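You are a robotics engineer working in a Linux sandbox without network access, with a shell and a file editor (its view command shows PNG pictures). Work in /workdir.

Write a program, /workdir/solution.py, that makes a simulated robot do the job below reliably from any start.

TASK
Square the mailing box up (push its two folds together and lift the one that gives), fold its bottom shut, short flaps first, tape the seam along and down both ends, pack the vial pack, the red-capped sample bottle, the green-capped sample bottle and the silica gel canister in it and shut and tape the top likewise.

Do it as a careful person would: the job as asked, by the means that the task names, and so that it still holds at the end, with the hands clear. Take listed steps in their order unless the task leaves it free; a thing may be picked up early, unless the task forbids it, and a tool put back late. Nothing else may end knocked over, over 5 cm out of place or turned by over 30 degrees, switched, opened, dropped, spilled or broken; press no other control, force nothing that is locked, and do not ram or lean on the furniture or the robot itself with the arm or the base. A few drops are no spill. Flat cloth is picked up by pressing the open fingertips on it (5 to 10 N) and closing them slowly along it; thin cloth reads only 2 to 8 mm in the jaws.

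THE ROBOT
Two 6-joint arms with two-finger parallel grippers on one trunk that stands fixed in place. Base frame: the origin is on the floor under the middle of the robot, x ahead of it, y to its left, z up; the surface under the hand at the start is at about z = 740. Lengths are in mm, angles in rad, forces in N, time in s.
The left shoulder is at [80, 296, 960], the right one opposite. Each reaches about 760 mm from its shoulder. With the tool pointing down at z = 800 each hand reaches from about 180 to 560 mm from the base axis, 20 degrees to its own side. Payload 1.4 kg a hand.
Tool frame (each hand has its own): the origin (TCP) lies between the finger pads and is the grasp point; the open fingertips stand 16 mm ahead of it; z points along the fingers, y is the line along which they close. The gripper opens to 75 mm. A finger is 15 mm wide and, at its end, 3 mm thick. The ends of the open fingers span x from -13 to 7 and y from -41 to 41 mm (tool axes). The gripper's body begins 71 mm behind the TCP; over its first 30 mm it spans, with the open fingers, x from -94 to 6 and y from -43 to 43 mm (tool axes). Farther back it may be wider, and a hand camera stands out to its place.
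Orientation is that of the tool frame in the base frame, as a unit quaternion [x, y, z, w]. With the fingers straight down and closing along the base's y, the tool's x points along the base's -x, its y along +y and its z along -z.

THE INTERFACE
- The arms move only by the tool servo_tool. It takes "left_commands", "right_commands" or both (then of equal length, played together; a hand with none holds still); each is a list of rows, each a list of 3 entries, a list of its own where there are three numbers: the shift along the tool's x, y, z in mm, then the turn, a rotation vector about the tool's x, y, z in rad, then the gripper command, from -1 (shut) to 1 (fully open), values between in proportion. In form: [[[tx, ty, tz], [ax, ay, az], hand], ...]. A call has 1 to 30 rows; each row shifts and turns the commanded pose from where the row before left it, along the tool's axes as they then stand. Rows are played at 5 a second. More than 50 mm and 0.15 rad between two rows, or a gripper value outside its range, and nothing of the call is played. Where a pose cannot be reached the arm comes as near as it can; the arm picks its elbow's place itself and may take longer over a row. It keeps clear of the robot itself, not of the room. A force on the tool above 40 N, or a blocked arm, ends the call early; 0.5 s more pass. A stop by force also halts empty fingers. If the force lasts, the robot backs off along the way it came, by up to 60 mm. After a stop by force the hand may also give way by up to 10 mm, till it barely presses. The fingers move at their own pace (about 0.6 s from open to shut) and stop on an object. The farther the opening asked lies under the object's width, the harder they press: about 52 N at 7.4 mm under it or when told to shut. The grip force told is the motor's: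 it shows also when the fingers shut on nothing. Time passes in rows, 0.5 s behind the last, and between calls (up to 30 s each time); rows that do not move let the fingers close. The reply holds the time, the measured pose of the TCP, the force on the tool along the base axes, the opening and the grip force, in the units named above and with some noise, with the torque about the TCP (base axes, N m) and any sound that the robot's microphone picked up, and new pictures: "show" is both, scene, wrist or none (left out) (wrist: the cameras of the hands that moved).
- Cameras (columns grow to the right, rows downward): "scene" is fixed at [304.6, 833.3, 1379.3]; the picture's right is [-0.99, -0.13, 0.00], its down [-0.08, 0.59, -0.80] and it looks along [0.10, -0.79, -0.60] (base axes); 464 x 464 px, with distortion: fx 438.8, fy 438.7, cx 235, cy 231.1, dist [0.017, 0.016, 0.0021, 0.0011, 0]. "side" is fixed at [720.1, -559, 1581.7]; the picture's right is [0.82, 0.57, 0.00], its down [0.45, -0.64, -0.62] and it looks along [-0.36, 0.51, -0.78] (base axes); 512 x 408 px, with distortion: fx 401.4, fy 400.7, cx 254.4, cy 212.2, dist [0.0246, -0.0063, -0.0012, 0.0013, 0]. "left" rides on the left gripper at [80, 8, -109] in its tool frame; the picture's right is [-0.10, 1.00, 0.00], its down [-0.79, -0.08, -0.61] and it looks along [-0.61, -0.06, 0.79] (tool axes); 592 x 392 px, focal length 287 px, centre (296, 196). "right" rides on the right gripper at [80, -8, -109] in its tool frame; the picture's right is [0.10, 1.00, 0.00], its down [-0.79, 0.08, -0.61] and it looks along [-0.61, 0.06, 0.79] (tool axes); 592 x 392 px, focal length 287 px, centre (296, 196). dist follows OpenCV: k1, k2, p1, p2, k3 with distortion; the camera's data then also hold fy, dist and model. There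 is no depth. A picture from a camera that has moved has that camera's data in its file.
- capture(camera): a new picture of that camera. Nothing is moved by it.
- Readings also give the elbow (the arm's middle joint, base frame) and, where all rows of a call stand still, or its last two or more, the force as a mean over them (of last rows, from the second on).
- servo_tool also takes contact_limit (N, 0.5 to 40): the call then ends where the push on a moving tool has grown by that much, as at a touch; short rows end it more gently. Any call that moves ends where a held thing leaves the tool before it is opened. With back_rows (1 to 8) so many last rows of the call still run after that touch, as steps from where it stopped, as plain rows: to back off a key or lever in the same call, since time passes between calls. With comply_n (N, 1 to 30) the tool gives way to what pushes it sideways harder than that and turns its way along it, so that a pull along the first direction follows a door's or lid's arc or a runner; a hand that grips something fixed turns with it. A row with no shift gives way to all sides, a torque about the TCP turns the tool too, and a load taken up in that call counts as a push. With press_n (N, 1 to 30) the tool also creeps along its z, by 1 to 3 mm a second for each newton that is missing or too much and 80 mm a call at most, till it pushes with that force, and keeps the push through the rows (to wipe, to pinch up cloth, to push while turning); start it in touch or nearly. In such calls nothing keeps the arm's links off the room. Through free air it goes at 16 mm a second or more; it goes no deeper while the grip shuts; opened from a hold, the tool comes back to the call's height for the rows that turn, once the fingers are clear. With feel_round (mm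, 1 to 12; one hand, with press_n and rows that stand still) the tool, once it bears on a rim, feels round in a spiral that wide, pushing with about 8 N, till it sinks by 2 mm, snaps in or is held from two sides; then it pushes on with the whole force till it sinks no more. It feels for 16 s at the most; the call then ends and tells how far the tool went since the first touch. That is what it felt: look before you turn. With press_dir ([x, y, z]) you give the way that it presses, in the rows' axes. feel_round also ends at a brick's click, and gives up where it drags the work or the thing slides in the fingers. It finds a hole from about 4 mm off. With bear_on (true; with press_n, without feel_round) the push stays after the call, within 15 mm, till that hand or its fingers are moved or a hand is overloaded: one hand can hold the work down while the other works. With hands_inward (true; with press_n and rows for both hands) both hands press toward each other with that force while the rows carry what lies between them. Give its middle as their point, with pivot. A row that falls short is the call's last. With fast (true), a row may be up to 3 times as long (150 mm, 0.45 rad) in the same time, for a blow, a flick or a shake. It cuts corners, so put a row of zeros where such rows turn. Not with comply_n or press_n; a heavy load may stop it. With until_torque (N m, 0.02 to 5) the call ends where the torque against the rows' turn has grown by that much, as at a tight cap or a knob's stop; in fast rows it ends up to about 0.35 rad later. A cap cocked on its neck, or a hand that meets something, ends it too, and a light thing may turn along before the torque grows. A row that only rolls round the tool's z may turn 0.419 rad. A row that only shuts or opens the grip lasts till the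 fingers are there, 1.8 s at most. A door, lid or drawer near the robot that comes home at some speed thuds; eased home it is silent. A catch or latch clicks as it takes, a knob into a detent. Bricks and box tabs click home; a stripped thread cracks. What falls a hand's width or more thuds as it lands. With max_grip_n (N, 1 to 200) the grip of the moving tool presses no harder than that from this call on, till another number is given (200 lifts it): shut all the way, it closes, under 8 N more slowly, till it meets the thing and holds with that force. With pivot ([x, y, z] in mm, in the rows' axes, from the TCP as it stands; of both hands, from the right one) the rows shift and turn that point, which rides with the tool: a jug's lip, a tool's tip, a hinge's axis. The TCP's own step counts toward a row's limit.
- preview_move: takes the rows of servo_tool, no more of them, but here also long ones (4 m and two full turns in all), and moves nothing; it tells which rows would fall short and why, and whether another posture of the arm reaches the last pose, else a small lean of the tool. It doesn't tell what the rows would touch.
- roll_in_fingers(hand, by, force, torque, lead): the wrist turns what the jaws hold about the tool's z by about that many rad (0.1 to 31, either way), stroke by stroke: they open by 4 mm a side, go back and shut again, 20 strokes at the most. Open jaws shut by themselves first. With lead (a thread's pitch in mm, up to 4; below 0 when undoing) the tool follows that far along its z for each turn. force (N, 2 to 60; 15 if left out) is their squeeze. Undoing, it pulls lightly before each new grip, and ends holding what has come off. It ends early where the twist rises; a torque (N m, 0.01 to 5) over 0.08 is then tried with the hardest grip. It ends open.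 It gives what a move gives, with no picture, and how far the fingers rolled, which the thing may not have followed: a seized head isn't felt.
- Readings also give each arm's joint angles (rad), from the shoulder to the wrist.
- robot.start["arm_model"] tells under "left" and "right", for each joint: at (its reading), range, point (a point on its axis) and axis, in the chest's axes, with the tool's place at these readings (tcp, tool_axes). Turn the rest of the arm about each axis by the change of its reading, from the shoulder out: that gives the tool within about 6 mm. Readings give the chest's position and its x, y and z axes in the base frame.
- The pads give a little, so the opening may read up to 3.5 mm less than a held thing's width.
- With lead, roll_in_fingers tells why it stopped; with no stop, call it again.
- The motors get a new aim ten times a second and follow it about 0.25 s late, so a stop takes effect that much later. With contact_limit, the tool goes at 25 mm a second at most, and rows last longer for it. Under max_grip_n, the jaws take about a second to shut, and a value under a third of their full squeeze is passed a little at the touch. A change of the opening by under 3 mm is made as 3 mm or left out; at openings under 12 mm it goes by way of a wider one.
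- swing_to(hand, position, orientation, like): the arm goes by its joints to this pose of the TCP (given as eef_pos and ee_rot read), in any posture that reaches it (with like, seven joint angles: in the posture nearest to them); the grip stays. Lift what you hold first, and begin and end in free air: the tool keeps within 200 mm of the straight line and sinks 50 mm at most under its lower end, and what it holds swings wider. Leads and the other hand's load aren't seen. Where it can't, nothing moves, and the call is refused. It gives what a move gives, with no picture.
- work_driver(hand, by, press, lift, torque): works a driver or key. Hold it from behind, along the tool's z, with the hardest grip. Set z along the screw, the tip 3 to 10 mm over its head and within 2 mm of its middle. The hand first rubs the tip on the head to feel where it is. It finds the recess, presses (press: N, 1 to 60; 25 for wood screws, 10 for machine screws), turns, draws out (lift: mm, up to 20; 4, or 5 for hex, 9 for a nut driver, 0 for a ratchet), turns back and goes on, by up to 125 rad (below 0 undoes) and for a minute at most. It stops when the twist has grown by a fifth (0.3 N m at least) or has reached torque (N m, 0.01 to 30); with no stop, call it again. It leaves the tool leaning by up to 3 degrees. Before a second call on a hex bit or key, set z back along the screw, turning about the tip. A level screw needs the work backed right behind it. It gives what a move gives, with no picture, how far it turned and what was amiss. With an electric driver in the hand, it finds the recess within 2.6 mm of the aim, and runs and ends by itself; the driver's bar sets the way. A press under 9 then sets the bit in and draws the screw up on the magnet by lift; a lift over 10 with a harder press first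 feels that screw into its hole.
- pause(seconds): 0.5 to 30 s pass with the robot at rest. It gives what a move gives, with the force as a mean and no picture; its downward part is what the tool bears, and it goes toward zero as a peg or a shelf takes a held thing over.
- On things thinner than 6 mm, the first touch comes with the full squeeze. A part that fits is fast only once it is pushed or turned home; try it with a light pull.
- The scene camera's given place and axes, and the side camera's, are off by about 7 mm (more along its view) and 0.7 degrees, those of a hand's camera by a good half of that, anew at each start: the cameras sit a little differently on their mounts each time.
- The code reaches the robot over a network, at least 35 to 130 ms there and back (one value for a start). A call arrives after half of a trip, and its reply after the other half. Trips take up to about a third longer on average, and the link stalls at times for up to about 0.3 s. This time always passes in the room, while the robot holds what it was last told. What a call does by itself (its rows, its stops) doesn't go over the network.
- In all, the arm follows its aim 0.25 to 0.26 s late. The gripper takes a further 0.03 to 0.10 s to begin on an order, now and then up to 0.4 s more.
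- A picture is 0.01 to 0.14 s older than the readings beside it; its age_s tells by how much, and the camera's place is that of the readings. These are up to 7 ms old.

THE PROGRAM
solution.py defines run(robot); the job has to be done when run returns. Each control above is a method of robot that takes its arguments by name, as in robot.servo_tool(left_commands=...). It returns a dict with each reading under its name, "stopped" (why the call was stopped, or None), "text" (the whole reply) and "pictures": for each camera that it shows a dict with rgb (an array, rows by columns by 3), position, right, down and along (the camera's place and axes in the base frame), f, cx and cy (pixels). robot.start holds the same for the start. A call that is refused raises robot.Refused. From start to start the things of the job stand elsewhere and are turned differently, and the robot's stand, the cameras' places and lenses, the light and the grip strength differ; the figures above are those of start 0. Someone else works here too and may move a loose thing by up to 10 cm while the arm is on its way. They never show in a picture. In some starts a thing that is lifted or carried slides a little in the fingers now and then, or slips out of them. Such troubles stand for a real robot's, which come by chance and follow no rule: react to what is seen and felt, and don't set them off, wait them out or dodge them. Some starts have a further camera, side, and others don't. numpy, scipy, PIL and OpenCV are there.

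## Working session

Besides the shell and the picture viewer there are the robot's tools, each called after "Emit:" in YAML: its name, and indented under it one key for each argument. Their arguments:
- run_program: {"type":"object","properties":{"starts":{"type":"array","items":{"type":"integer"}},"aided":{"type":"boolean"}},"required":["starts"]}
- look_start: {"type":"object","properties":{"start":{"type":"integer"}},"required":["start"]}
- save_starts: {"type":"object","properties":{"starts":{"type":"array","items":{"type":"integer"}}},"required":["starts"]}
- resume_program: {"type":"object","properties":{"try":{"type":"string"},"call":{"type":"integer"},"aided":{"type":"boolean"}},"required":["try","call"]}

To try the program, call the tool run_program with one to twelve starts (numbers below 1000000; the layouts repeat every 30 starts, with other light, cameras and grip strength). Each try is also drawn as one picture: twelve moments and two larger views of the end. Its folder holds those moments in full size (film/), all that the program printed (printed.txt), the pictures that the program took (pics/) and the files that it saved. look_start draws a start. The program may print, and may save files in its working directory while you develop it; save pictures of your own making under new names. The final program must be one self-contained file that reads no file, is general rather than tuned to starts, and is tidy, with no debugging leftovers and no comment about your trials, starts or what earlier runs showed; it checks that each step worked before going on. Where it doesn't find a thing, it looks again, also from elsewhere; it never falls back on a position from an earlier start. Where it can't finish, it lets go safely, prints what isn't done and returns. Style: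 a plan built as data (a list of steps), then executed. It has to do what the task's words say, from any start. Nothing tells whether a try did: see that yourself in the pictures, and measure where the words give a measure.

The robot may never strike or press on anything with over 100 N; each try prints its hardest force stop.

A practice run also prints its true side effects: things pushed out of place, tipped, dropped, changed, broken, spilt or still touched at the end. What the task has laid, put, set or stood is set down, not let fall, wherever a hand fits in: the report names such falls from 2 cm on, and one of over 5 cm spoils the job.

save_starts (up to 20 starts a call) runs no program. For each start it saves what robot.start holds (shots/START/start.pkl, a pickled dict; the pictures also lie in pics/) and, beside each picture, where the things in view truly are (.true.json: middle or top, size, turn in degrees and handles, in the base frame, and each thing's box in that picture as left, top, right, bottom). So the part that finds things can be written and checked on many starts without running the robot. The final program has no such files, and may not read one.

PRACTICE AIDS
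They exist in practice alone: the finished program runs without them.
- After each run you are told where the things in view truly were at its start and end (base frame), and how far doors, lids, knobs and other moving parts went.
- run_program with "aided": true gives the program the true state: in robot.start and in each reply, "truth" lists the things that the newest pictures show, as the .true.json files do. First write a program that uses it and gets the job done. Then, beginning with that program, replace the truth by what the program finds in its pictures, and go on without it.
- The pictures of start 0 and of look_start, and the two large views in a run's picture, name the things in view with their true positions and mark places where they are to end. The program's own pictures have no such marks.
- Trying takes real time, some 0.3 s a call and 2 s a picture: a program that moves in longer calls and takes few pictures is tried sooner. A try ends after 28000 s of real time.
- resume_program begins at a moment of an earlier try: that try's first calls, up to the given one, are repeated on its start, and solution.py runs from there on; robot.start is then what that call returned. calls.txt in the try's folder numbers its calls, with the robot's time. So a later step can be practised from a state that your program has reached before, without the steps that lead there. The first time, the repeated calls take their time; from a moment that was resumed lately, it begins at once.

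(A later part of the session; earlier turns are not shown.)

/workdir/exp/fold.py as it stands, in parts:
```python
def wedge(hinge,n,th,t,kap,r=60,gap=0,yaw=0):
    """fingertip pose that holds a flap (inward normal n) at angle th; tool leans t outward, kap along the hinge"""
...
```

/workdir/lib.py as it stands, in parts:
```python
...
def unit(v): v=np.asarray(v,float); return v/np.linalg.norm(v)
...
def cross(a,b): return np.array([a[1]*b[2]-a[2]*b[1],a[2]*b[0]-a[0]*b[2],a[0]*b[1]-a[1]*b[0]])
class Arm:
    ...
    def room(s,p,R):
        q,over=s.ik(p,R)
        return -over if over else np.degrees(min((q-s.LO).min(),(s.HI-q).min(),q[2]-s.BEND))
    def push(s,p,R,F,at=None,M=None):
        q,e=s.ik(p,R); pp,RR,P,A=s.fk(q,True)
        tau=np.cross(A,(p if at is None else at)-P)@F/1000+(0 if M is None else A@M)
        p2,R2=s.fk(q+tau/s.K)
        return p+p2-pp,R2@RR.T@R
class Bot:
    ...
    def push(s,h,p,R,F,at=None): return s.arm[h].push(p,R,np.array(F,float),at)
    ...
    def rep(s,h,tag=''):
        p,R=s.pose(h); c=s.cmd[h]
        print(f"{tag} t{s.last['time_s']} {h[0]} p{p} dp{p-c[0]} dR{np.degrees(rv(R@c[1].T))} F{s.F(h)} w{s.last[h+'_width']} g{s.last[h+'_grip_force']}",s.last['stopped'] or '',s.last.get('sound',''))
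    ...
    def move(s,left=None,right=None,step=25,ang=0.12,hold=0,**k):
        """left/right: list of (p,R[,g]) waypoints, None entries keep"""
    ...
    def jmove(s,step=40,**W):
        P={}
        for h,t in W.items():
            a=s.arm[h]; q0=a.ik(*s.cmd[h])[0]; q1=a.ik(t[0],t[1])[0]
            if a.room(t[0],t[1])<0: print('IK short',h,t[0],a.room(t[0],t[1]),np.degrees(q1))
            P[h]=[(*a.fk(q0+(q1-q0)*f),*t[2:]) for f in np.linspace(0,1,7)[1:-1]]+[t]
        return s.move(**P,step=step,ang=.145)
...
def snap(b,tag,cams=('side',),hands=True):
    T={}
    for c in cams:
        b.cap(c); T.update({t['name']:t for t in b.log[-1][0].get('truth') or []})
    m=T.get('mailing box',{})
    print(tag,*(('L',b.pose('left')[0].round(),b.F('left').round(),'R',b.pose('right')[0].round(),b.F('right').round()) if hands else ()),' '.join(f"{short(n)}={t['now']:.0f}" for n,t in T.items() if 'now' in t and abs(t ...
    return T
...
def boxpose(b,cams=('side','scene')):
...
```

```bash
cd /workdir; ls; cat lib.py
```

```text
__pycache__
exp
kin.py
lib.py
lib_old.py
mk
mont.py
pic
pics
runs
shots
solution.py
start0
tmp
vis.py
import numpy as np, json, cv2, pickle
from scipy.spatial.transform import Rotation as Rot
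np.set_printoptions(precision=1,suppress=True,linewidth=200)
def rot(axis,a):
    x,y,z=axis; c,s=np.cos(a),np.sin(a); C=1-c
    return np.array([[c+x*x*C,x*y*C-z*s,x*z*C+y*s],[y*x*C+z*s,c+y*y*C,y*z*C-x*s],[z*x*C-y*s,z*y*C+x*s,c+z*z*C]])
def rx(d): return rot((1,0,0),np.radians(d))
def ry(d): return rot((0,1,0),np.radians(d))
def rz(d): return rot((0,0,1),np.radians(d))
def V(*a): return np.array(a,float)
def unit(v): v=np.asarray(v,float); return v/np.linalg.norm(v)
def rv(M): return Rot.from_matrix(M).as_rotvec()
def expm(v): return Rot.from_rotvec(v).as_matrix()
D=np.diag([-1.,1,-1])
def axes(z,x=None,y=None):
    z=unit(z)
    if x is not None: x=unit(x-z*np.dot(x,z)); y=np.cross(z,x)
    else: y=unit(y-z*np.dot(y,z)); x=np.cross(y,z)
    return np.c_[x,y,z]
Z=V(0,0,1)
def cross(a,b): return np.array([a[1]*b[2]-a[2]*b[1],a[2]*b[0]-a[0]*b[2],a[0]*b[1]-a[1]*b[0]])
class Arm:
    """q = azimuth, shoulder, elbow, wrist pitch, wrist yaw, roll"""
    K=np.array([80,80,80,10,10,10.]); LO=np.radians([-148,-88,2,-88,-88,-118]); HI=np.radians([148,118,175,88,88,118])
    L1=264.; L2=np.hypot(245,60); BEND=np.arctan2(60,245)
    def __init__(s,base): s.base=base
    def fk(s,q,full=False):
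        r=V(np.cos(q[0]),np.sin(q[0]),0); l=V(-r[1],r[0],0); way=lambda a:r*np.cos(a)-Z*np.sin(a)
        S=s.base+20*r; E=S+s.L1*way(q[1]-np.pi/2); a=q[1]+q[2]-np.pi/2; J=E+s.L2*way(a-s.BEND); f=way(a+q[3]); W=J+74*f
        x0=way(a+q[3]+np.pi/2); z=f*np.cos(q[4])+l*np.sin(q[4]); x=x0*np.cos(q[5])+cross(z,x0)*np.sin(q[5])
        p=W+166.3*z+44*x; R=np.array([x,cross(z,x),z]).T
        return (p,R,np.array([s.base,S,E,J,W,W]),np.array([Z,l,l,l,-x0,z])) if full else (p,R)
    def ik(s,p,R):
        x,z=R[:,0],R[:,2]; W=p-166.3*z-44*x-s.base; az=np.arctan2(W[1],W[0]); r=V(np.cos(az),np.sin(az),0); l=V(-r[1],r[0],0)
        ph=np.arctan2(-z[2],z@r); x0=-r*np.sin(ph)-Z*np.cos(ph); a,h=W@r-20-74*np.cos(ph),W[2]+74*np.sin(ph); d=np.hypot(a,h); over=max(0,d-s.L1-s.L2)
        ac=lambda c:np.arccos(min(1,max(-1,c)))
        q2=np.arctan2(a,h)-ac((s.L1**2+d*d-s.L2**2)/(2*s.L1*d)); q3=ac((d*d-s.L1**2-s.L2**2)/(2*s.L1*s.L2))+s.BEND
        return V(az,q2,q3,ph-q2-q3+np.pi/2,np.arcsin(min(1,max(-1,z@l))),np.arctan2(cross(x0,x)@z,x0@x)),over
    def room(s,p,R):
        q,over=s.ik(p,R)
        return -over if over else np.degrees(min((q-s.LO).min(),(s.HI-q).min(),q[2]-s.BEND))
    def push(s,p,R,F,at=None,M=None):
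        q,e=s.ik(p,R); pp,RR,P,A=s.fk(q,True)
        tau=np.cross(A,(p if at is None else at)-P)@F/1000+(0 if M is None else A@M)
        p2,R2=s.fk(q+tau/s.K)
        return p+p2-pp,R2@RR.T@R
class Bot:
    def q(s,h): return np.array(s.last[h+'_joint angles'])[[0,1,3,4,5,6]]
    def push(s,h,p,R,F,at=None): return s.arm[h].push(p,R,np.array(F,float),at)
    def save(s): s.log[0][0]['_base']=BASE; pickle.dump(s.log,open('log.pkl','wb'))
    def __init__(s,robot):
        s.arm={'left':Arm(V(60,300,959.8)),'right':Arm(V(60,-300,959.8))}
        s.r=robot; s.truth={}; s.cmd={}; s.g={}; s.log=[]; s.take(robot.start)
        for h in('left','right'):
            s.cmd[h]=s.pose(h); s.g[h]=float(np.clip(s.last[h+'_width']/37.5-1,-1,1))
    def take(s,r):
        if 'left_eef_pos' in r: s.last=r
        s.log.append(({k:v for k,v in r.items() if k!='pictures'},dict(s.cmd),dict(s.g)))
        for l in r['text'].split('\n'):
            if not l.startswith(('left_','right_','chest','time_s','taken','stops so far','left joints allow','right joints allow')): print('  TXT',l[:260])
        for t in r.get('truth') or []: s.truth[t['name'].replace('mailing box ','')]=t
        return r
    def pose(s,h): return np.array(s.last[h+'_eef_pos']),Rot.from_quat(s.last[h+'_ee_rot']).as_matrix()
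    def F(s,h): return np.array(s.last[h+'_contact_force'])
    def rep(s,h,tag=''):
        p,R=s.pose(h); c=s.cmd[h]
        print(f"{tag} t{s.last['time_s']} {h[0]} p{p} dp{p-c[0]} dR{np.degrees(rv(R@c[1].T))} F{s.F(h)} w{s.last[h+'_width']} g{s.last[h+'_grip_force']}",s.last['stopped'] or '',s.last.get('sound',''))
    def swing(s,h,p,R,**k):
        r=s.r.swing_to(hand=h,position=list(map(float,p)),orientation=list(Rot.from_matrix(R).as_quat()),**k); s.cmd[h]=(np.array(p,float),R); s.take(r)
    def cap(s,c):
        r=s.take(s.r.capture(camera=c)); return r['pictures'][c]
    def move(s,left=None,right=None,step=25,ang=0.12,hold=0,**k):
        """left/right: list of (p,R[,g]) waypoints, None entries keep"""
        W={h:w for h,w in(('left',left),('right',right)) if w is not None}
        W={h:([w] if isinstance(w,tuple) else w) for h,w in W.items()}
        n=max(len(w) for w in W.values()); P={h:[] for h in W}; cur={h:(*s.cmd[h],s.g[h]) for h in W}
        for i in range(n):
            nx={}; m=1
            for h,w in W.items():
                t=w[min(i,len(w)-1)]; c=cur[h]
                nx[h]=(c[0] if t[0] is None else np.array(t[0],float),c[1] if t[1] is None else t[1],t[2] if len(t)>2 else c[2])
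                m=max(m,int(np.ceil(np.linalg.norm(nx[h][0]-c[0])/step-1e-6)),int(np.ceil(np.linalg.norm(rv(c[1].T@nx[h][1]))/ang-1e-6)))
            for h in W:
                c,t=cur[h],nx[h]; v=rv(c[1].T@t[1])
                P[h]+=[(c[0]+(t[0]-c[0])*j/m,c[1]@expm(v*j/m),t[2]) for j in range(1,m+1)]
            cur=nx
        for h in W: P[h]+=[P[h][-1]]*hold
        N=len(P[h])
        for h in W:
            m=[s.arm[h].room(p,R) for p,R,g in P[h]]; i=int(np.argmin(m))
            if m[i]<1: print('UNREACHABLE',h,i,N,round(m[i],1),P[h][i][0],np.degrees(s.arm[h].ik(*P[h][i][:2])[0]))
        for a in range(0,N,30):
            kw={}
            for h in W:
                rows=[]; p0,R0=s.cmd[h]
                for p,R,g in P[h][a:a+30]:
                    rows.append([(R0.T@(p-p0)).tolist(),rv(R0.T@R).tolist(),float(g)]); p0,R0=p,R
                kw[h+'_commands']=rows; s.cmd[h]=(p0,R0); s.g[h]=g
            kk=dict(k)
            if a+30<N: kk.pop('show',None)
            r=s.take(s.r.servo_tool(**kw,**kk))
            if r['stopped']:
                print('STOPPED',r['stopped'])
                for h in W: s.cmd[h]=s.pose(h)
                s.log[-1][1].update(s.cmd)
                break
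        return r
    def jmove(s,step=40,**W):
        P={}
        for h,t in W.items():
            a=s.arm[h]; q0=a.ik(*s.cmd[h])[0]; q1=a.ik(t[0],t[1])[0]
            if a.room(t[0],t[1])<0: print('IK short',h,t[0],a.room(t[0],t[1]),np.degrees(q1))
            P[h]=[(*a.fk(q0+(q1-q0)*f),*t[2:]) for f in np.linspace(0,1,7)[1:-1]]+[t]
        return s.move(**P,step=step,ang=.145)
    def grip(s,h,g,**k): return s.move(**{h:(None,None,g)},hold=1,**k)
    def angles(s):
        return ' '.join(f"{''.join(w[0] for w in n.split())}={t['now']:.1f}" for n,t in s.truth.items() if 'now' in t)

def boxframe(b):
    t=b.truth['back wall']; l=b.truth['left wall']
    u=unit((np.array(t['centre'])-l['centre'])*[1,1,0]); w=np.cross([0,0,1],u); C=np.array(t['centre'])-85*u; C[2]=740
    return C,u,w
Z=V(0,0,1)

def run(robot):
    b=Bot(robot)
    if RESUME:
        for h in b.cmd: b.cmd[h]=tuple(map(np.array,RESUME[0][h])); b.g[h]=RESUME[1][h]
        b.truth.update(RESUME[2])
    try: main(b)
    finally: b.save()
RESUME=None; BASE=0

def tilted(u,w,t): return axes(-Z*np.cos(np.radians(t))+u*np.sin(np.radians(t)),x=-w)
def tip(p,R): return p-16*R[:,2]
def short(n): return ''.join(w[0] for w in n.replace('mailing box ','').split())
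def snap(b,tag,cams=('side',),hands=True):
    T={}
    for c in cams:
        b.cap(c); T.update({t['name']:t for t in b.log[-1][0].get('truth') or []})
    m=T.get('mailing box',{})
    print(tag,*(('L',b.pose('left')[0].round(),b.F('left').round(),'R',b.pose('right')[0].round(),b.F('right').round()) if hands else ()),' '.join(f"{short(n)}={t['now']:.0f}" for n,t in T.items() if 'now' in t and abs(t['now'])>2),m.get('centre'),m.get('yaw'),m.get('tilt'))
    return T
def wallang(T):
    for n in ('left wall','right wall','back wall'):
        t=T.get('mailing box '+n)
        if t: return t['now'] if n!='back wall' else 180-t['now']
def boxpose(b,cams=('side','scene')):
    T=snap(b,'pose',cams,False); g=lambda n:T.get('mailing box '+n if n else 'mailing box')
    c=lambda n:np.array(g(n)['centre'])
    if g('left wall') and g('right wall'): O=(c('left wall')+c('right wall'))/2; u=unit(c('right wall')-c('left wall'))
    else:
        O=(c('')+c('back wall'))/2; wl=g('left wall') or g('right wall'); u=unit(np.array(wl['centre'])-O)*(-1 if g('left wall') else 1)
    e3=np.array((g('back wall') or g('left wall') or g('right wall'))['axis'])
    return O,axes(e3,x=u)
```

```bash
cd /workdir; cat mk pic; for f in exp/sq.py exp/stand.py exp/gun.py exp/fold.py; do echo "#### $f"; cat $f; done; ls exp runs
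```

```text
#!/usr/bin/env python3
# mk file [run call]
import sys,pickle,glob,py_compile
s=open('/workdir/lib.py').read()+open(sys.argv[1]).read()
if len(sys.argv)>2:
    d=glob.glob(f'/workdir/runs/{int(sys.argv[2]):03d}_*')[0]; n=int(sys.argv[3]); L=pickle.load(open(d+'/log.pkl','rb'))
    base=L[0][0].get('_base',0); T={}
    for e in L[:n-base+1]:
        for t in e[0].get('truth') or []: T[t['name'].replace('mailing box ','')]=t
    e=L[n-base]; print(d,e[0].get('time_s'),open(d+'/calls.txt').read().split('\n')[n-1])
    s+=f"\nRESUME={repr(({h:(c[0].tolist(),c[1].tolist()) for h,c in e[1].items()},{h:float(g) for h,g in e[2].items()},T))}\nBASE={n}\n"
open('/workdir/solution.py','w').write(s); py_compile.compile('/workdir/solution.py',doraise=True)
#!/usr/bin/env python3
# pic run cam cols scale [crop] [slice a:b]
import sys,glob,subprocess
d=glob.glob(f'/workdir/runs/{int(sys.argv[1]):03d}_*')[0]; fs=sorted(f for c in sys.argv[2].split(',') for f in glob.glob(d+f'/pics/*_{c}.png') if '/000_' not in f)
crop=sys.argv[5] if len(sys.argv)>5 and sys.argv[5]!='-' else ''
if len(sys.argv)>6: fs=eval(f'fs[{sys.argv[6]}]') if ':' in sys.argv[6] else [fs[int(i)] for i in sys.argv[6].split(',')]
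subprocess.run(['/workdir/mont.py','/workdir/tmp/m.png',sys.argv[3],sys.argv[4]]+[f+('@'+crop if crop else '') for f in fs]); print(len(fs))
#### exp/sq.py
def square(b,top,verbose=True):
    C,u,w=boxframe(b)
    RL=tilted(u,w,30); RR=tilted(u,w,-12); out=lambda R:R[:,1]*np.sign(R[:,1]@u)
    rt=lambda p,R,g=75:tip(p,R)-out(R)*g/2
    b.move(left=(tip(C-225*u+40*Z,RL),RL,-1),right=(rt(C+225*u+40*Z,RR),RR,1),step=40)
    b.move(left=(tip(C-225*u-4*Z,RL),RL),right=(rt(C+225*u-4*Z,RR),RR),step=8)
    for F in (20,26,31):
        b.move(left=b.push('left',tip(C-208*u,RL),RL,F*u-3*Z),right=b.push('right',rt(C+202*u,RR),RR,-F*u-1*Z),step=12,hold=2)
        b.move(right=b.push('right',rt(C+201*u+28*Z,RR),RR,-F*u+1*Z),step=6,hold=2)
        if wallang(snap(b,f'F{F}'))>6: break
    H=C+35*u+3.5*Z
    def cradle(ph,F,lift=0):
        a=np.radians(ph); td=max(12,ph/2) if ph<90 else 90-ph/2; t=np.radians(td); R=tilted(u,w,-td)
        e=u*np.cos(a)+Z*np.sin(a); K=H+170*e+3.5*Z+u*(3.5*np.tan(np.pi/2-a/2) if td>=90-ph else 2)
        I=K-u*(75*np.sin(a+t)/np.sin(a) if td>=90-ph else 75/np.cos(t))
        return b.push('right',tip(I+out(R)*37.5,R)+lift*Z,R,F)
    for ph,F in ((20,16),(30,10),(45,7),(60,5),(75,4)):
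        b.move(left=b.push('left',tip(C-208*u,RL),RL,F*u-3*Z),right=cradle(ph,-F*u,5),step=10,hold=1)
        if verbose: snap(b,f'ph{ph} F{F}')
    b.move(right=cradle(92,-6*Z-2*u),step=10); snap(b,'cr')
    b.move(left=(tip(C-240*u+20*Z,RL),RL),step=10); b.move(left=(V(300,330,950),D))
    for ph in range(100,top+1,10):
        b.move(right=cradle(ph,-6*Z-1*u),step=10)
        if verbose or ph==top: snap(b,f'ph{ph}')
    b.move(right=[cradle(ph,-1*Z) for ph in range(top,99,-10)],step=10); snap(b,'back')
    p,R=b.cmd['right']; b.move(right=(p+25*u+40*Z,R),step=8); snap(b,'rel')
#### exp/stand.py
def stand(b,O,yaw0,c1,yaw1,over=5):
    h='left'; T=axes(rz(-32)@V(1,0,0),y=Z); t=V(-135.5+25,20,85)
    def at(th,f,extra=0,lift=0,back=0):
        B=rz(yaw0+(yaw1-yaw0)*f)@ry(th); a=np.radians(th); c=O[:2]+(np.array(c1)-O[:2])*f
        P=V(*c,740+135.5*np.sin(a)+87*np.cos(a)+lift); R=B@ry(extra)@T
        return P+B@t-back*R[:,2],R
    p,R=at(0,0,22,0,55); b.jmove(left=(V(300,260,1050),rz(-20)@ry(-20)@R,0)); b.jmove(left=(p+V(-10,0,70),R)); b.move(left=(p,R)); snap(b,"pre")
    b.move(left=at(0,0,22,5),step=10,hold=1); b.grip(h,-1); snap(b,'pinched')
    b.move(left=[at(th,th/90,max(over,22-th/2),15) for th in (15,30,45,60,75,90)],step=15,ang=.1)
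    b.move(left=at(90,1,over/2,-3),step=6,hold=1); snap(b,'down')
    b.grip(h,0); b.move(left=at(90,1,0,20,70),step=15); snap(b,'free')
SG={'left':-1,'right':1}
#### exp/gun.py
def gunR(d,lam):
    l=np.radians(lam); X=-Z*np.cos(l)-d*np.sin(l); Y=-d*np.cos(l)+Z*np.sin(l); return np.c_[X,Y,np.cross(X,Y)]
def gtool(gx,flip,gam=0,gz=0):
    g=np.radians(gam); return V(gx,-17,gz),axes(V(np.sin(g),0,-np.cos(g)),x=V(1 if flip else -1,0,0))
def gunpose(b,cams=('right',)):
    for c in cams: b.cap(c)
    g=b.truth['blue tape gun']; print('gun',{k:v for k,v in g.items() if k not in('name','box')}); return np.array(g['centre']),rz(g['yaw'])
def flipgun(b,gx=-62):
    b.jmove(right=(V(430,-400,900),D,1)); c,G=gunpose(b); t,T=gtool(-70,0)
    b.move(right=[(c+G@t+60*Z,G@T),(c+G@t,G@T)],step=15); b.grip('right',-1); b.rep('right')
    G2=rz(70); c2=V(480,-400,769)-G2@V(35,7.5,0)
    b.move(right=[(c+G@t+70*Z,G@T),(c2+G2@t+70*Z,G2@T)],step=15); b.rep('right')
    b.move(right=(c2+G2@t,G2@T),step=8,hold=1); b.rep('right'); b.grip('right',1)
    b.move(right=(c2+G2@t+100*Z,G2@T)); c,G=gunpose(b); t,T=gtool(gx,1)
    b.jmove(right=(c+G@t+70*Z,G@T)); b.move(right=(c+G@t,G@T),step=15); b.grip('right',-1); b.rep('right'); gunpose(b)
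    b.move(right=(c+G@t+150*Z,G@T),step=15); b.rep('right'); gunpose(b,('side','right'))
    return t,T
ROLLER=V(141.5,-50.5,0)
def gp(roller,d,lam,t,T):
    G=gunR(d,lam); return roller+G@(t-ROLLER),G@T
def gpush(b,roller,d,lam,t,T,F=V(0,0,0),W=5.3):
    G=gunR(d,lam); p,R=gp(roller,d,lam,t,T); com=roller+G@(V(20,-5,-5)-ROLLER)
    return b.arm['right'].push(p,R,F+W*Z,roller,np.cross(com-roller,W*Z)/1000)
def grep(b,tag,t,T):
    p,R=b.pose('right'); G=R@T.T; n0=len(b.log)
    print(tag,'roller',p+G@(ROLLER-t),'X',G[:,0]*57.3,'F',b.F('right'),'M',b.last['right_ft_torque'],b.last['right_width'],b.last.get('sound',''))
SEEN=set()
def news(b):
    for n,x in b.truth.items():
        if n not in SEEN or 'tape' in n:
            if 'flap' not in n and 'wall' not in n: print('   ',{k:v for k,v in x.items() if k not in('box','handles')})
            SEEN.add(n)
#### exp/fold.py
def wedge(hinge,n,th,t,kap,r=60,gap=0,yaw=0):
    """fingertip pose that holds a flap (inward normal n) at angle th; tool leans t outward, kap along the hinge"""
    a=np.radians(th); tt=np.radians(t); R=rz(yaw)@rot(n,np.radians(kap))@axes(n*np.sin(tt)-Z*np.cos(tt),x=-n)
    e=n*np.sin(a)+Z*np.cos(a); N=-n*np.cos(a)+Z*np.sin(a); gam=np.radians(43-t)
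    if a<gam: P=hinge+85*e-(85-r)*(n*np.sin(gam)+Z*np.cos(gam)); N=-n*np.cos(gam)+Z*np.sin(gam)
    else: P=hinge+r*e
    cx=-13 if th+t<90 else 7
    return P+(2+gap)*N-R@V(cx,0,16),R,N,P
exp:
e1.py
e10.py
e2.py
e3.py
e4.py
e5.py
e6.py
e7.py
e8.py
e9.py
fold.py
gun.py
sq.py
stand.py
turn.py

runs:
003_start0
004_start0
005_start0
006_start0
007_start0
008_start0
009_start0
010_start0
011_start0
012_start0
013_start0
014_start0
015_start0
016_start0
017_start0
018_start0
019_start0
020_start0
021_start0
```

```bash
cd /workdir; cat exp/e9.py; echo ------; cat exp/e10.py; tail -30 runs/021_start0/printed.txt; cat shots/0/pics/000_scene.true.json | head -c 5000; ls runs/021_start0
```

```text
def gunR(d,lam):
    l=np.radians(lam); X=-Z*np.cos(l)-d*np.sin(l); Y=-d*np.cos(l)+Z*np.sin(l); return np.c_[X,Y,np.cross(X,Y)]
def gtool(gx,flip,gam=0,gz=0):
    g=np.radians(gam); return V(gx,-17,gz),axes(V(np.sin(g),0,-np.cos(g)),x=V(1 if flip else -1,0,0))
def gunpose(b,cams=('right',)):
    for c in cams: b.cap(c)
    g=b.truth['blue tape gun']; print('gun',{k:v for k,v in g.items() if k not in('name','box')}); return np.array(g['centre']),rz(g['yaw'])
def flipgun(b,gx=-62):
    b.jmove(right=(V(430,-400,900),D,1)); c,G=gunpose(b); t,T=gtool(-70,0)
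    b.move(right=[(c+G@t+60*Z,G@T),(c+G@t,G@T)],step=15); b.grip('right',-1); b.rep('right')
    G2=rz(70); c2=V(480,-400,769)-G2@V(35,7.5,0)
    b.move(right=[(c+G@t+70*Z,G@T),(c2+G2@t+70*Z,G2@T)],step=15); b.rep('right')
    b.move(right=(c2+G2@t,G2@T),step=8,hold=1); b.rep('right'); b.grip('right',1)
    b.move(right=(c2+G2@t+100*Z,G2@T)); c,G=gunpose(b); t,T=gtool(gx,1)
    b.jmove(right=(c+G@t+70*Z,G@T)); b.move(right=(c+G@t,G@T),step=15); b.grip('right',-1); b.rep('right'); gunpose(b)
    b.move(right=(c+G@t+150*Z,G@T),step=15); b.rep('right'); gunpose(b,('side','right'))
    return t,T
ROLLER=V(141.5,-50.5,0)
def gp(roller,d,lam,t,T):
    G=gunR(d,lam); return roller+G@(t-ROLLER),G@T
def gpush(b,roller,d,lam,t,T,F=V(0,0,0),W=5.3):
    G=gunR(d,lam); p,R=gp(roller,d,lam,t,T); com=roller+G@(V(20,-5,-5)-ROLLER)
    return b.arm['right'].push(p,R,F+W*Z,roller,np.cross(com-roller,W*Z)/1000)
def grep(b,tag,t,T):
    p,R=b.pose('right'); G=R@T.T; n0=len(b.log)
    print(tag,'roller',p+G@(ROLLER-t),'X',G[:,0]*57.3,'F',b.F('right'),'M',b.last['right_ft_torque'],b.last['right_width'],b.last.get('sound',''))
SEEN=set()
def news(b):
    for n,x in b.truth.items():
        if n not in SEEN or 'tape' in n:
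            if 'flap' not in n and 'wall' not in n: print('   ',{k:v for k,v in x.items() if k not in('box','handles')})
            SEEN.add(n)
def main(b):
    t,T=flipgun(b); d=rz(134)@V(1,0,0); SEEN.update(b.truth)
    b.jmove(right=(V(450,-400,1050),rz(30)@ry(-60)@D))
    w=np.array(b.truth['right wall']['centre']); r0=w-14*d; r0[2]=870
    def go(s,z,lam,F,tag,cams=()):
        b.move(right=gpush(b,r0+s*d+z*Z,d,lam,t,T,np.array(F)),step=8,ang=.06,hold=3); grep(b,tag,t,T)
        if cams: snap(b,'',cams,False); news(b)
    b.jmove(right=gpush(b,r0-60*d,d,-10,t,T))
    go(-20,0,-10,0*Z,'near',('side',))
    go(0,0,-10,4*d,'press',('side',))
    go(0,0,-10,7*d,'press',('side',))
    go(0,40,-10,5*d,'up',('side',))
    go(-30,70,-10,0*d,'off',('side',))
    go(-60,90,-10,0*d,'off',('side',))
------
def stand(b,O,yaw0,c1,yaw1,over=5):
    h='left'; T=axes(rz(-32)@V(1,0,0),y=Z); t=V(-135.5+25,20,85)
    def at(th,f,extra=0,lift=0,back=0):
        B=rz(yaw0+(yaw1-yaw0)*f)@ry(th); a=np.radians(th); c=O[:2]+(np.array(c1)-O[:2])*f
        P=V(*c,740+135.5*np.sin(a)+87*np.cos(a)+lift); R=B@ry(extra)@T
        return P+B@t-back*R[:,2],R
    p,R=at(0,0,22,0,55); b.jmove(left=(V(300,260,1050),rz(-20)@ry(-20)@R,0)); b.jmove(left=(p+V(-10,0,70),R)); b.move(left=(p,R)); snap(b,"pre")
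    b.move(left=at(0,0,22,5),step=10,hold=1); b.grip(h,-1); snap(b,'pinched')
    b.move(left=[at(th,th/90,max(over,22-th/2),15) for th in (15,30,45,60,75,90)],step=15,ang=.1)
    b.move(left=at(90,1,over/2,-3),step=6,hold=1); snap(b,'down')
    b.grip(h,0); b.move(left=at(90,1,0,20,70),step=15); snap(b,'free')
SG={'left':-1,'right':1}
def main(b):
    O,B=boxpose(b); print(O,B)
    b.move(right=[(b.cmd['right'][0]+V(0,-30,30),None),(V(350,-300,980),None)])
    yaw0=np.degrees(np.arctan2(B[1,0],B[0,0]))+90
    stand(b,O,yaw0,(420,0),0)
    O,B=boxpose(b); print(O,B)
    u=B[:,0]; v=np.cross(Z,u); top=O+46*Z
    def pose(h,al,r=62,gap=0):
        s=SG[h]; a=np.radians(al); t=np.radians(np.interp(al,(60,135),(48,32))); R=axes(-s*u*np.sin(t)-Z*np.cos(t)+.15*v,x=s*u)
        e=-s*u*np.sin(a)+Z*np.cos(a); n=s*u*np.cos(a)+Z*np.sin(a)
        return b.push(h,tip(top+s*118*u+r*e+(6+gap)*n,R),R,-3*n*(gap==0))+(-1,)
    b.move(left=(V(400,250,1060),None))
    b.jmove(**{h:pose(h,0,gap=40) for h in SG}); snap(b,'ready')
    for al in (45,90,135,150):
        b.move(**{h:[pose(h,a) for a in range(0,al+1,15)] for h in SG},step=12,hold=1); snap(b,f'to{al}')
        b.move(**{h:[pose(h,a,gap=10) for a in range(al,-1,-15)] for h in SG},step=15,hold=1); snap(b,'back')
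    b.r.pause(seconds=20); snap(b,'later')
gun {'centre': [522.0, -384.0, 769.0], 'size': [307.0, 125.0, 58.0], 'yaw': -16.0, 'tilt': 0, 'foot_top_z': [740.0, 798.0], 'handles': [[427.0, -374.0, 769.0]]}
 t88.8 r p[ 450.9 -381.8  773. ] dp[ 0.9 -0.8  4. ] dR[ 0.1 -0.2 -0.1] F[-1.1 -0.9  1.3] w21.9 g51.6  
 t93.2 r p[ 463.8 -506.9  826.9] dp[ -3.3   0.1 -12.1] dR[-0.4  1.4  0. ] F[ 7.4 -2.9 -5.2] w21.8 g51.8  
 t95.8 r p[ 471.2 -506.7  773. ] dp[4.1 0.3 4. ] dR[ 0.3 -1.3  0.3] F[-1.   1.2 -0.1] w21.8 g51.6  
gun {'centre': [481.0, -432.0, 769.0], 'size': [307.0, 125.0, 58.0], 'yaw': 69.0, 'tilt': 0, 'foot_top_z': [740.0, 798.0], 'handles': [[464.0, -526.0, 769.0]]}
 t107.9 r p[ 475.5 -496.8  769.8] dp[ 0.8 -0.8  0.8] dR[-0.1 -0.3  0.3] F[-0.8  0.4  0. ] w21.9 g52.3  
gun {'centre': [481.0, -432.0, 769.0], 'size': [307.0, 125.0, 58.0], 'yaw': 69.0, 'tilt': 1, 'foot_top_z': [740.0, 799.0], 'handles': [[463.0, -526.0, 769.0]]}
 t110.7 r p[ 472.7 -503.1  903. ] dp[ -2.   -7.1 -16. ] dR[-1.6  1.9 -0.2] F[-8.3  5.4 -6.5] w21.8 g52.1  
gun {'centre': [479.0, -440.0, 900.0], 'size': [307.0, 125.0, 58.0], 'yaw': 69.0, 'tilt': 4, 'foot_top_z': [859.0, 941.0], 'handles': [[461.0, -534.0, 905.0]]}
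near roller [ 543.8 -156.4  877.5] X [ -5.1   7.2 -56.6] F [ 1.9 -0.3 -3.7] M [0.01, 0.03, 0.01] 21.8 
 bbf=4 bw=98 lw=82 rw=82 btf=4 [357.0, -94.0, 887.0] -46.0 94
    {'name': 'blue tape gun', 'centre': [595.0, -209.0, 1005.0], 'size': [307.0, 125.0, 58.0], 'yaw': 138.0, 'tilt': 89, 'foot_top_z': [841.0, 1168.0]}
press roller [ 495.7 -122.4  872.6] X [-11.3   9.4 -55.4] F [ 2.3 -1.6 -3.8] M [-0.21, -0.11, 0.02] 21.8 
 bbf=4 bw=122 rw=58 lw=58 btf=4 [328.0, -30.0, 885.0] -46.0 94
    {'name': 'blue tape gun', 'centre': [565.0, -181.0, 992.0], 'size': [307.0, 125.0, 58.0], 'yaw': 146.0, 'tilt': 87, 'foot_top_z': [825.0, 1159.0]}
press roller [ 459.7 -103.2  874.4] X [-17.2  11.  -53.5] F [ 1.5 -2.1 -4.1] M [-0.21, -0.15, 0.02] 21.8 
 bbf=4 bw=137 rw=43 lw=43 btf=4 [325.0, 15.0, 883.0] -46.0 94
    {'name': 'blue tape gun', 'centre': [545.0, -162.0, 985.0], 'size': [307.0, 125.0, 58.0], 'yaw': 151.0, 'tilt': 85, 'foot_top_z': [817.0, 1152.0]}
up roller [ 469.5 -108.2  908.8] X [-15.5  10.2 -54.2] F [ 0.1 -0.7 -4.5] M [-0.16, -0.1, 0.06] 21.8 
 bbf=4 bw=134 rw=46 lw=46 btf=4 [325.0, 7.0, 884.0] -46.0 94
    {'name': 'blue tape gun', 'centre': [550.0, -164.0, 1022.0], 'size': [307.0, 125.0, 58.0], 'yaw': 151.0, 'tilt': 85, 'foot_top_z': [855.0, 1190.0]}
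off roller [ 547.3 -160.5  948.6] X [ -5.1   7.3 -56.6] F [-0.8  0.1 -4.8] M [0.01, 0.02, -0.01] 21.8 
 bbf=4 bw=109 lw=71 rw=71 btf=4 [341.0, -66.0, 886.0] -46.0 94
    {'name': 'blue tape gun', 'centre': [599.0, -211.0, 1076.0], 'size': [307.0, 125.0, 58.0], 'yaw': 138.0, 'tilt': 89, 'foot_top_z': [912.0, 1240.0]}
off roller [ 569.3 -184.   968.8] X [ -4.6   6.9 -56.7] F [-3.   0.6 -4.7] M [0.02, -0.01, -0.03] 21.8 
 bbf=4 bw=109 lw=71 rw=71 btf=4 [341.0, -66.0, 886.0] -46.0 94
    {'name': 'blue tape gun', 'centre': [620.0, -234.0, 1097.0], 'size': [307.0, 125.0, 58.0], 'yaw': 137.0, 'tilt': 89, 'foot_top_z': [934.0, 1261.0]}
{"time_s": 0.0, "things": [{"name": "mailing box", "centre": [427.0, 32.0, 742.0], "size": [240.0, 101.0, 4.0], "yaw": -87.0, "tilt": 0, "foot_top_z": [740.0, 743.0], "box": [199, 272, 248, 277]}, {"name": "vial pack", "centre": [358.0, 258.0, 759.0], "size": [80.0, 45.0, 38.0], "yaw": -87.0, "tilt": 0, "foot_top_z": [740.0, 778.0], "box": [234, 287, 260, 332]}, {"name": "mailing box inside", "top": [383.0, 30.0, 828.0], "size": [228.0, 158.0], "yaw": -87.0}, {"name": "red-capped sample bottle", "centre": [301.0, -331.0, 775.0], "size": [38.0, 38.0, 70.0], "yaw": -74.0, "tilt": 0, "foot_top_z": [740.0, 810.0], "box": [286, 145, 295, 172]}, {"name": "green-capped sample bottle", "centre": [554.0, 244.0, 775.0], "size": [38.0, 38.0, 70.0], "yaw": 61.0, "tilt": 0, "foot_top_z": [740.0, 810.0], "box": [138, 271, 160, 309]}, {"name": "silica gel canister", "centre": [598.0, 375.0, 761.0], "size": [44.0, 44.0, 42.0], "yaw": -93.0, "tilt": 0, "foot_top_z": [740.0, 782.0], "box": [88, 328, 118, 363]}, {"name": "mailing box back bottom flap", "centre": [341.0, -142.0, 752.0], "handles": [[309.0, -183.0, 752.0]], "moves": "turns", "axis": [0.05, -1.0, 0.0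], "pivot": [385.0, -140.0, 752.0], "now": 0.0, "shut_open": [90.0, 0.0], "box": [251, 177, 287, 226]}, {"name": "mailing box right bottom flap", "centre": [347.0, -177.0, 745.0], "handles": [[311.0, -151.0, 744.0]], "moves": "turns", "axis": [-0.05, 1.0, -0.03], "pivot": [390.0, -175.0, 745.0], "now": -0.0, "shut_open": [90.0, 0.0]}, {"name": "mailing box back wall", "centre": [435.0, -138.0, 752.0], "moves": "turns", "axis": [-1.0, -0.05, 0.0], "pivot": [441.0, -258.0, 750.0], "now": 178.0, "shut_open": [90.0, 0.0], "box": [209, 173, 255, 225]}, {"name": "mailing box right wall", "centre": [437.0, -173.0, 745.0], "moves": "turns", "axis": [-1.0, -0.05, 0.0], "pivot": [433.0, -88.0, 743.0], "now": 2.0, "shut_open": [90.0, 0.0]}, {"name": "mailing box front bottom flap", "centre": [333.0, 28.0, 742.0], "handles": [[297.0, 65.0, 742.0]], "moves": "turns", "axis": [-0.05, 1.0, 0.0], "pivot": [377.0, 30.0, 742.0], "now": 0.0, "shut_open": [90.0, 0.0], "box": [247, 225, 288, 278]}, {"name": "mailing box left bottom flap", "centre": [336.0, 63.0, 749.0], "handles": [[302.0, 34.0, 750.0]], "moves": "turns", "axis": [0.05, -1.0, 0.03], "pivot": [379.0, 65.0, 749.0], "now": 0.0, "shut_open": [90.0, 0.0], "box": [246, 225, 286, 277]}, {"name": "mailing box left wall", "centre": [426.0, 67.0, 749.0], "moves": "turns", "axis": [-1.0, -0.05, 0.0], "pivot": [430.0, -18.0, 750.0], "now": 2.0, "shut_open": [90.0, 0.0], "box": [201, 223, 250, 275]}, {"name": "mailing box back top flap", "centre": [529.0, -133.0, 752.0], "handles": [[564.0, -132.0, 752.0]], "moves": "turns", "axis": [-0.05, 1.0, 0.0], "pivot": [486.0, -135.0, 752.0], "now": 0.0, "shut_open": [90.0, 0.0], "box": [175, 173, 220, 223]}, {"name": "mailing box right top flap", "centre": [527.0, -169.0, 745.0], "handles": [[561.0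, -167.0, 745.0]], "moves": "turns", "axis": [0.05, -1.0, 0.03], "pivot": [484.0, -171.0, 745.0], "now": -0.0, "shut_open": [90.0, 0.0]}, {"name": "mailing box front top flap", "centre": [521.0, 36.0, 742.0], "handles": [[556.0, 38.0, 742.0]], "moves": "turns", "axis": [0.05, -1.0, 0.0], "pivot": [478.0, 34.0, 742.0], "now": 0.0, "shut_open": [90.0, 0.0], "box": [160, 222, 209, 274]}]}calls.txt
film
film.png
log.pkl
pics
printed.txt
solution.py
```

View /workdir/start0/pics/000_side.png

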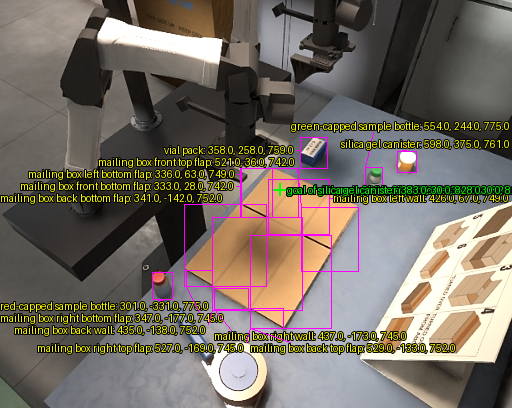

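```bash
cd /workdir; cat >> exp/fold.py <<'E'
def hinges(b,end='bottom',cams=('side','scene')):
    T=snap(b,'hinges',cams,False); H={}
    O,B=boxpose(b,cams[:1]) if 0 else (None,None)
    for n in ('left','right','front','back'):
        t=T.get(f'mailing box {n} {end} flap')
        if t: H[n]=(np.array(t['pivot']),np.array(t['axis']),t['now'])
    print({n:(h[0].round(),(h[1]*100).round(),h[2]) for n,h in H.items()})
    return H
E
cat > exp/e11.py <<'E'
def main(b):
    H=hinges(b)
    O=(H['left'][0]+H['right'][0])/2; d=unit((H['left'][0]-H['right'][0])*[1,1,0]); print(O,d)
    n=unit(np.cross(H['left'][1],Z)); n*=np.sign(n@d)
    cfg={'left':(H['left'][0],-n,10,-20),'right':(H['right'][0],n,-20,-20)}
    def at(h,th,gap=0,F=0):
        hg,nn,kap,yaw=cfg[h]; t=np.interp(th,(0,45,90,135),(8,25,40,32))
        p,R,N,P=wedge(hg,nn,th,t,kap,60,gap,yaw*0.5)
        return b.push(h,p,R,-F*N,P)+(-.2,)
    for h in cfg:
        b.rep(h)
        print([round(b.arm[h].room(*at(h,th)[:2])) for th in range(0,136,15)])
    b.jmove(**{h:(at(h,0,30)[0]+40*Z,at(h,0,30)[1],-.2) for h in cfg})
    b.move(**{h:at(h,0,15) for h in cfg},step=12); snap(b,'ready')
    for th in (10,25,45,70,90,115,135):
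        b.move(**{h:at(h,th,0,4) for h in cfg},step=8,hold=1); snap(b,f'th{th}')
    b.move(**{h:[at(h,th,5) for th in (115,90,70)] for h in cfg},step=12,hold=1); snap(b,f'back')
    b.move(**{h:(b.cmd[h][0]+60*Z,None) for h in cfg}); hinges(b)
E
cat exp/fold.py exp/e11.py > tmp/x.py; ./mk tmp/x.py 19 73
```

```text
/workdir/runs/019_start0 None 73 86.1 s capture
```

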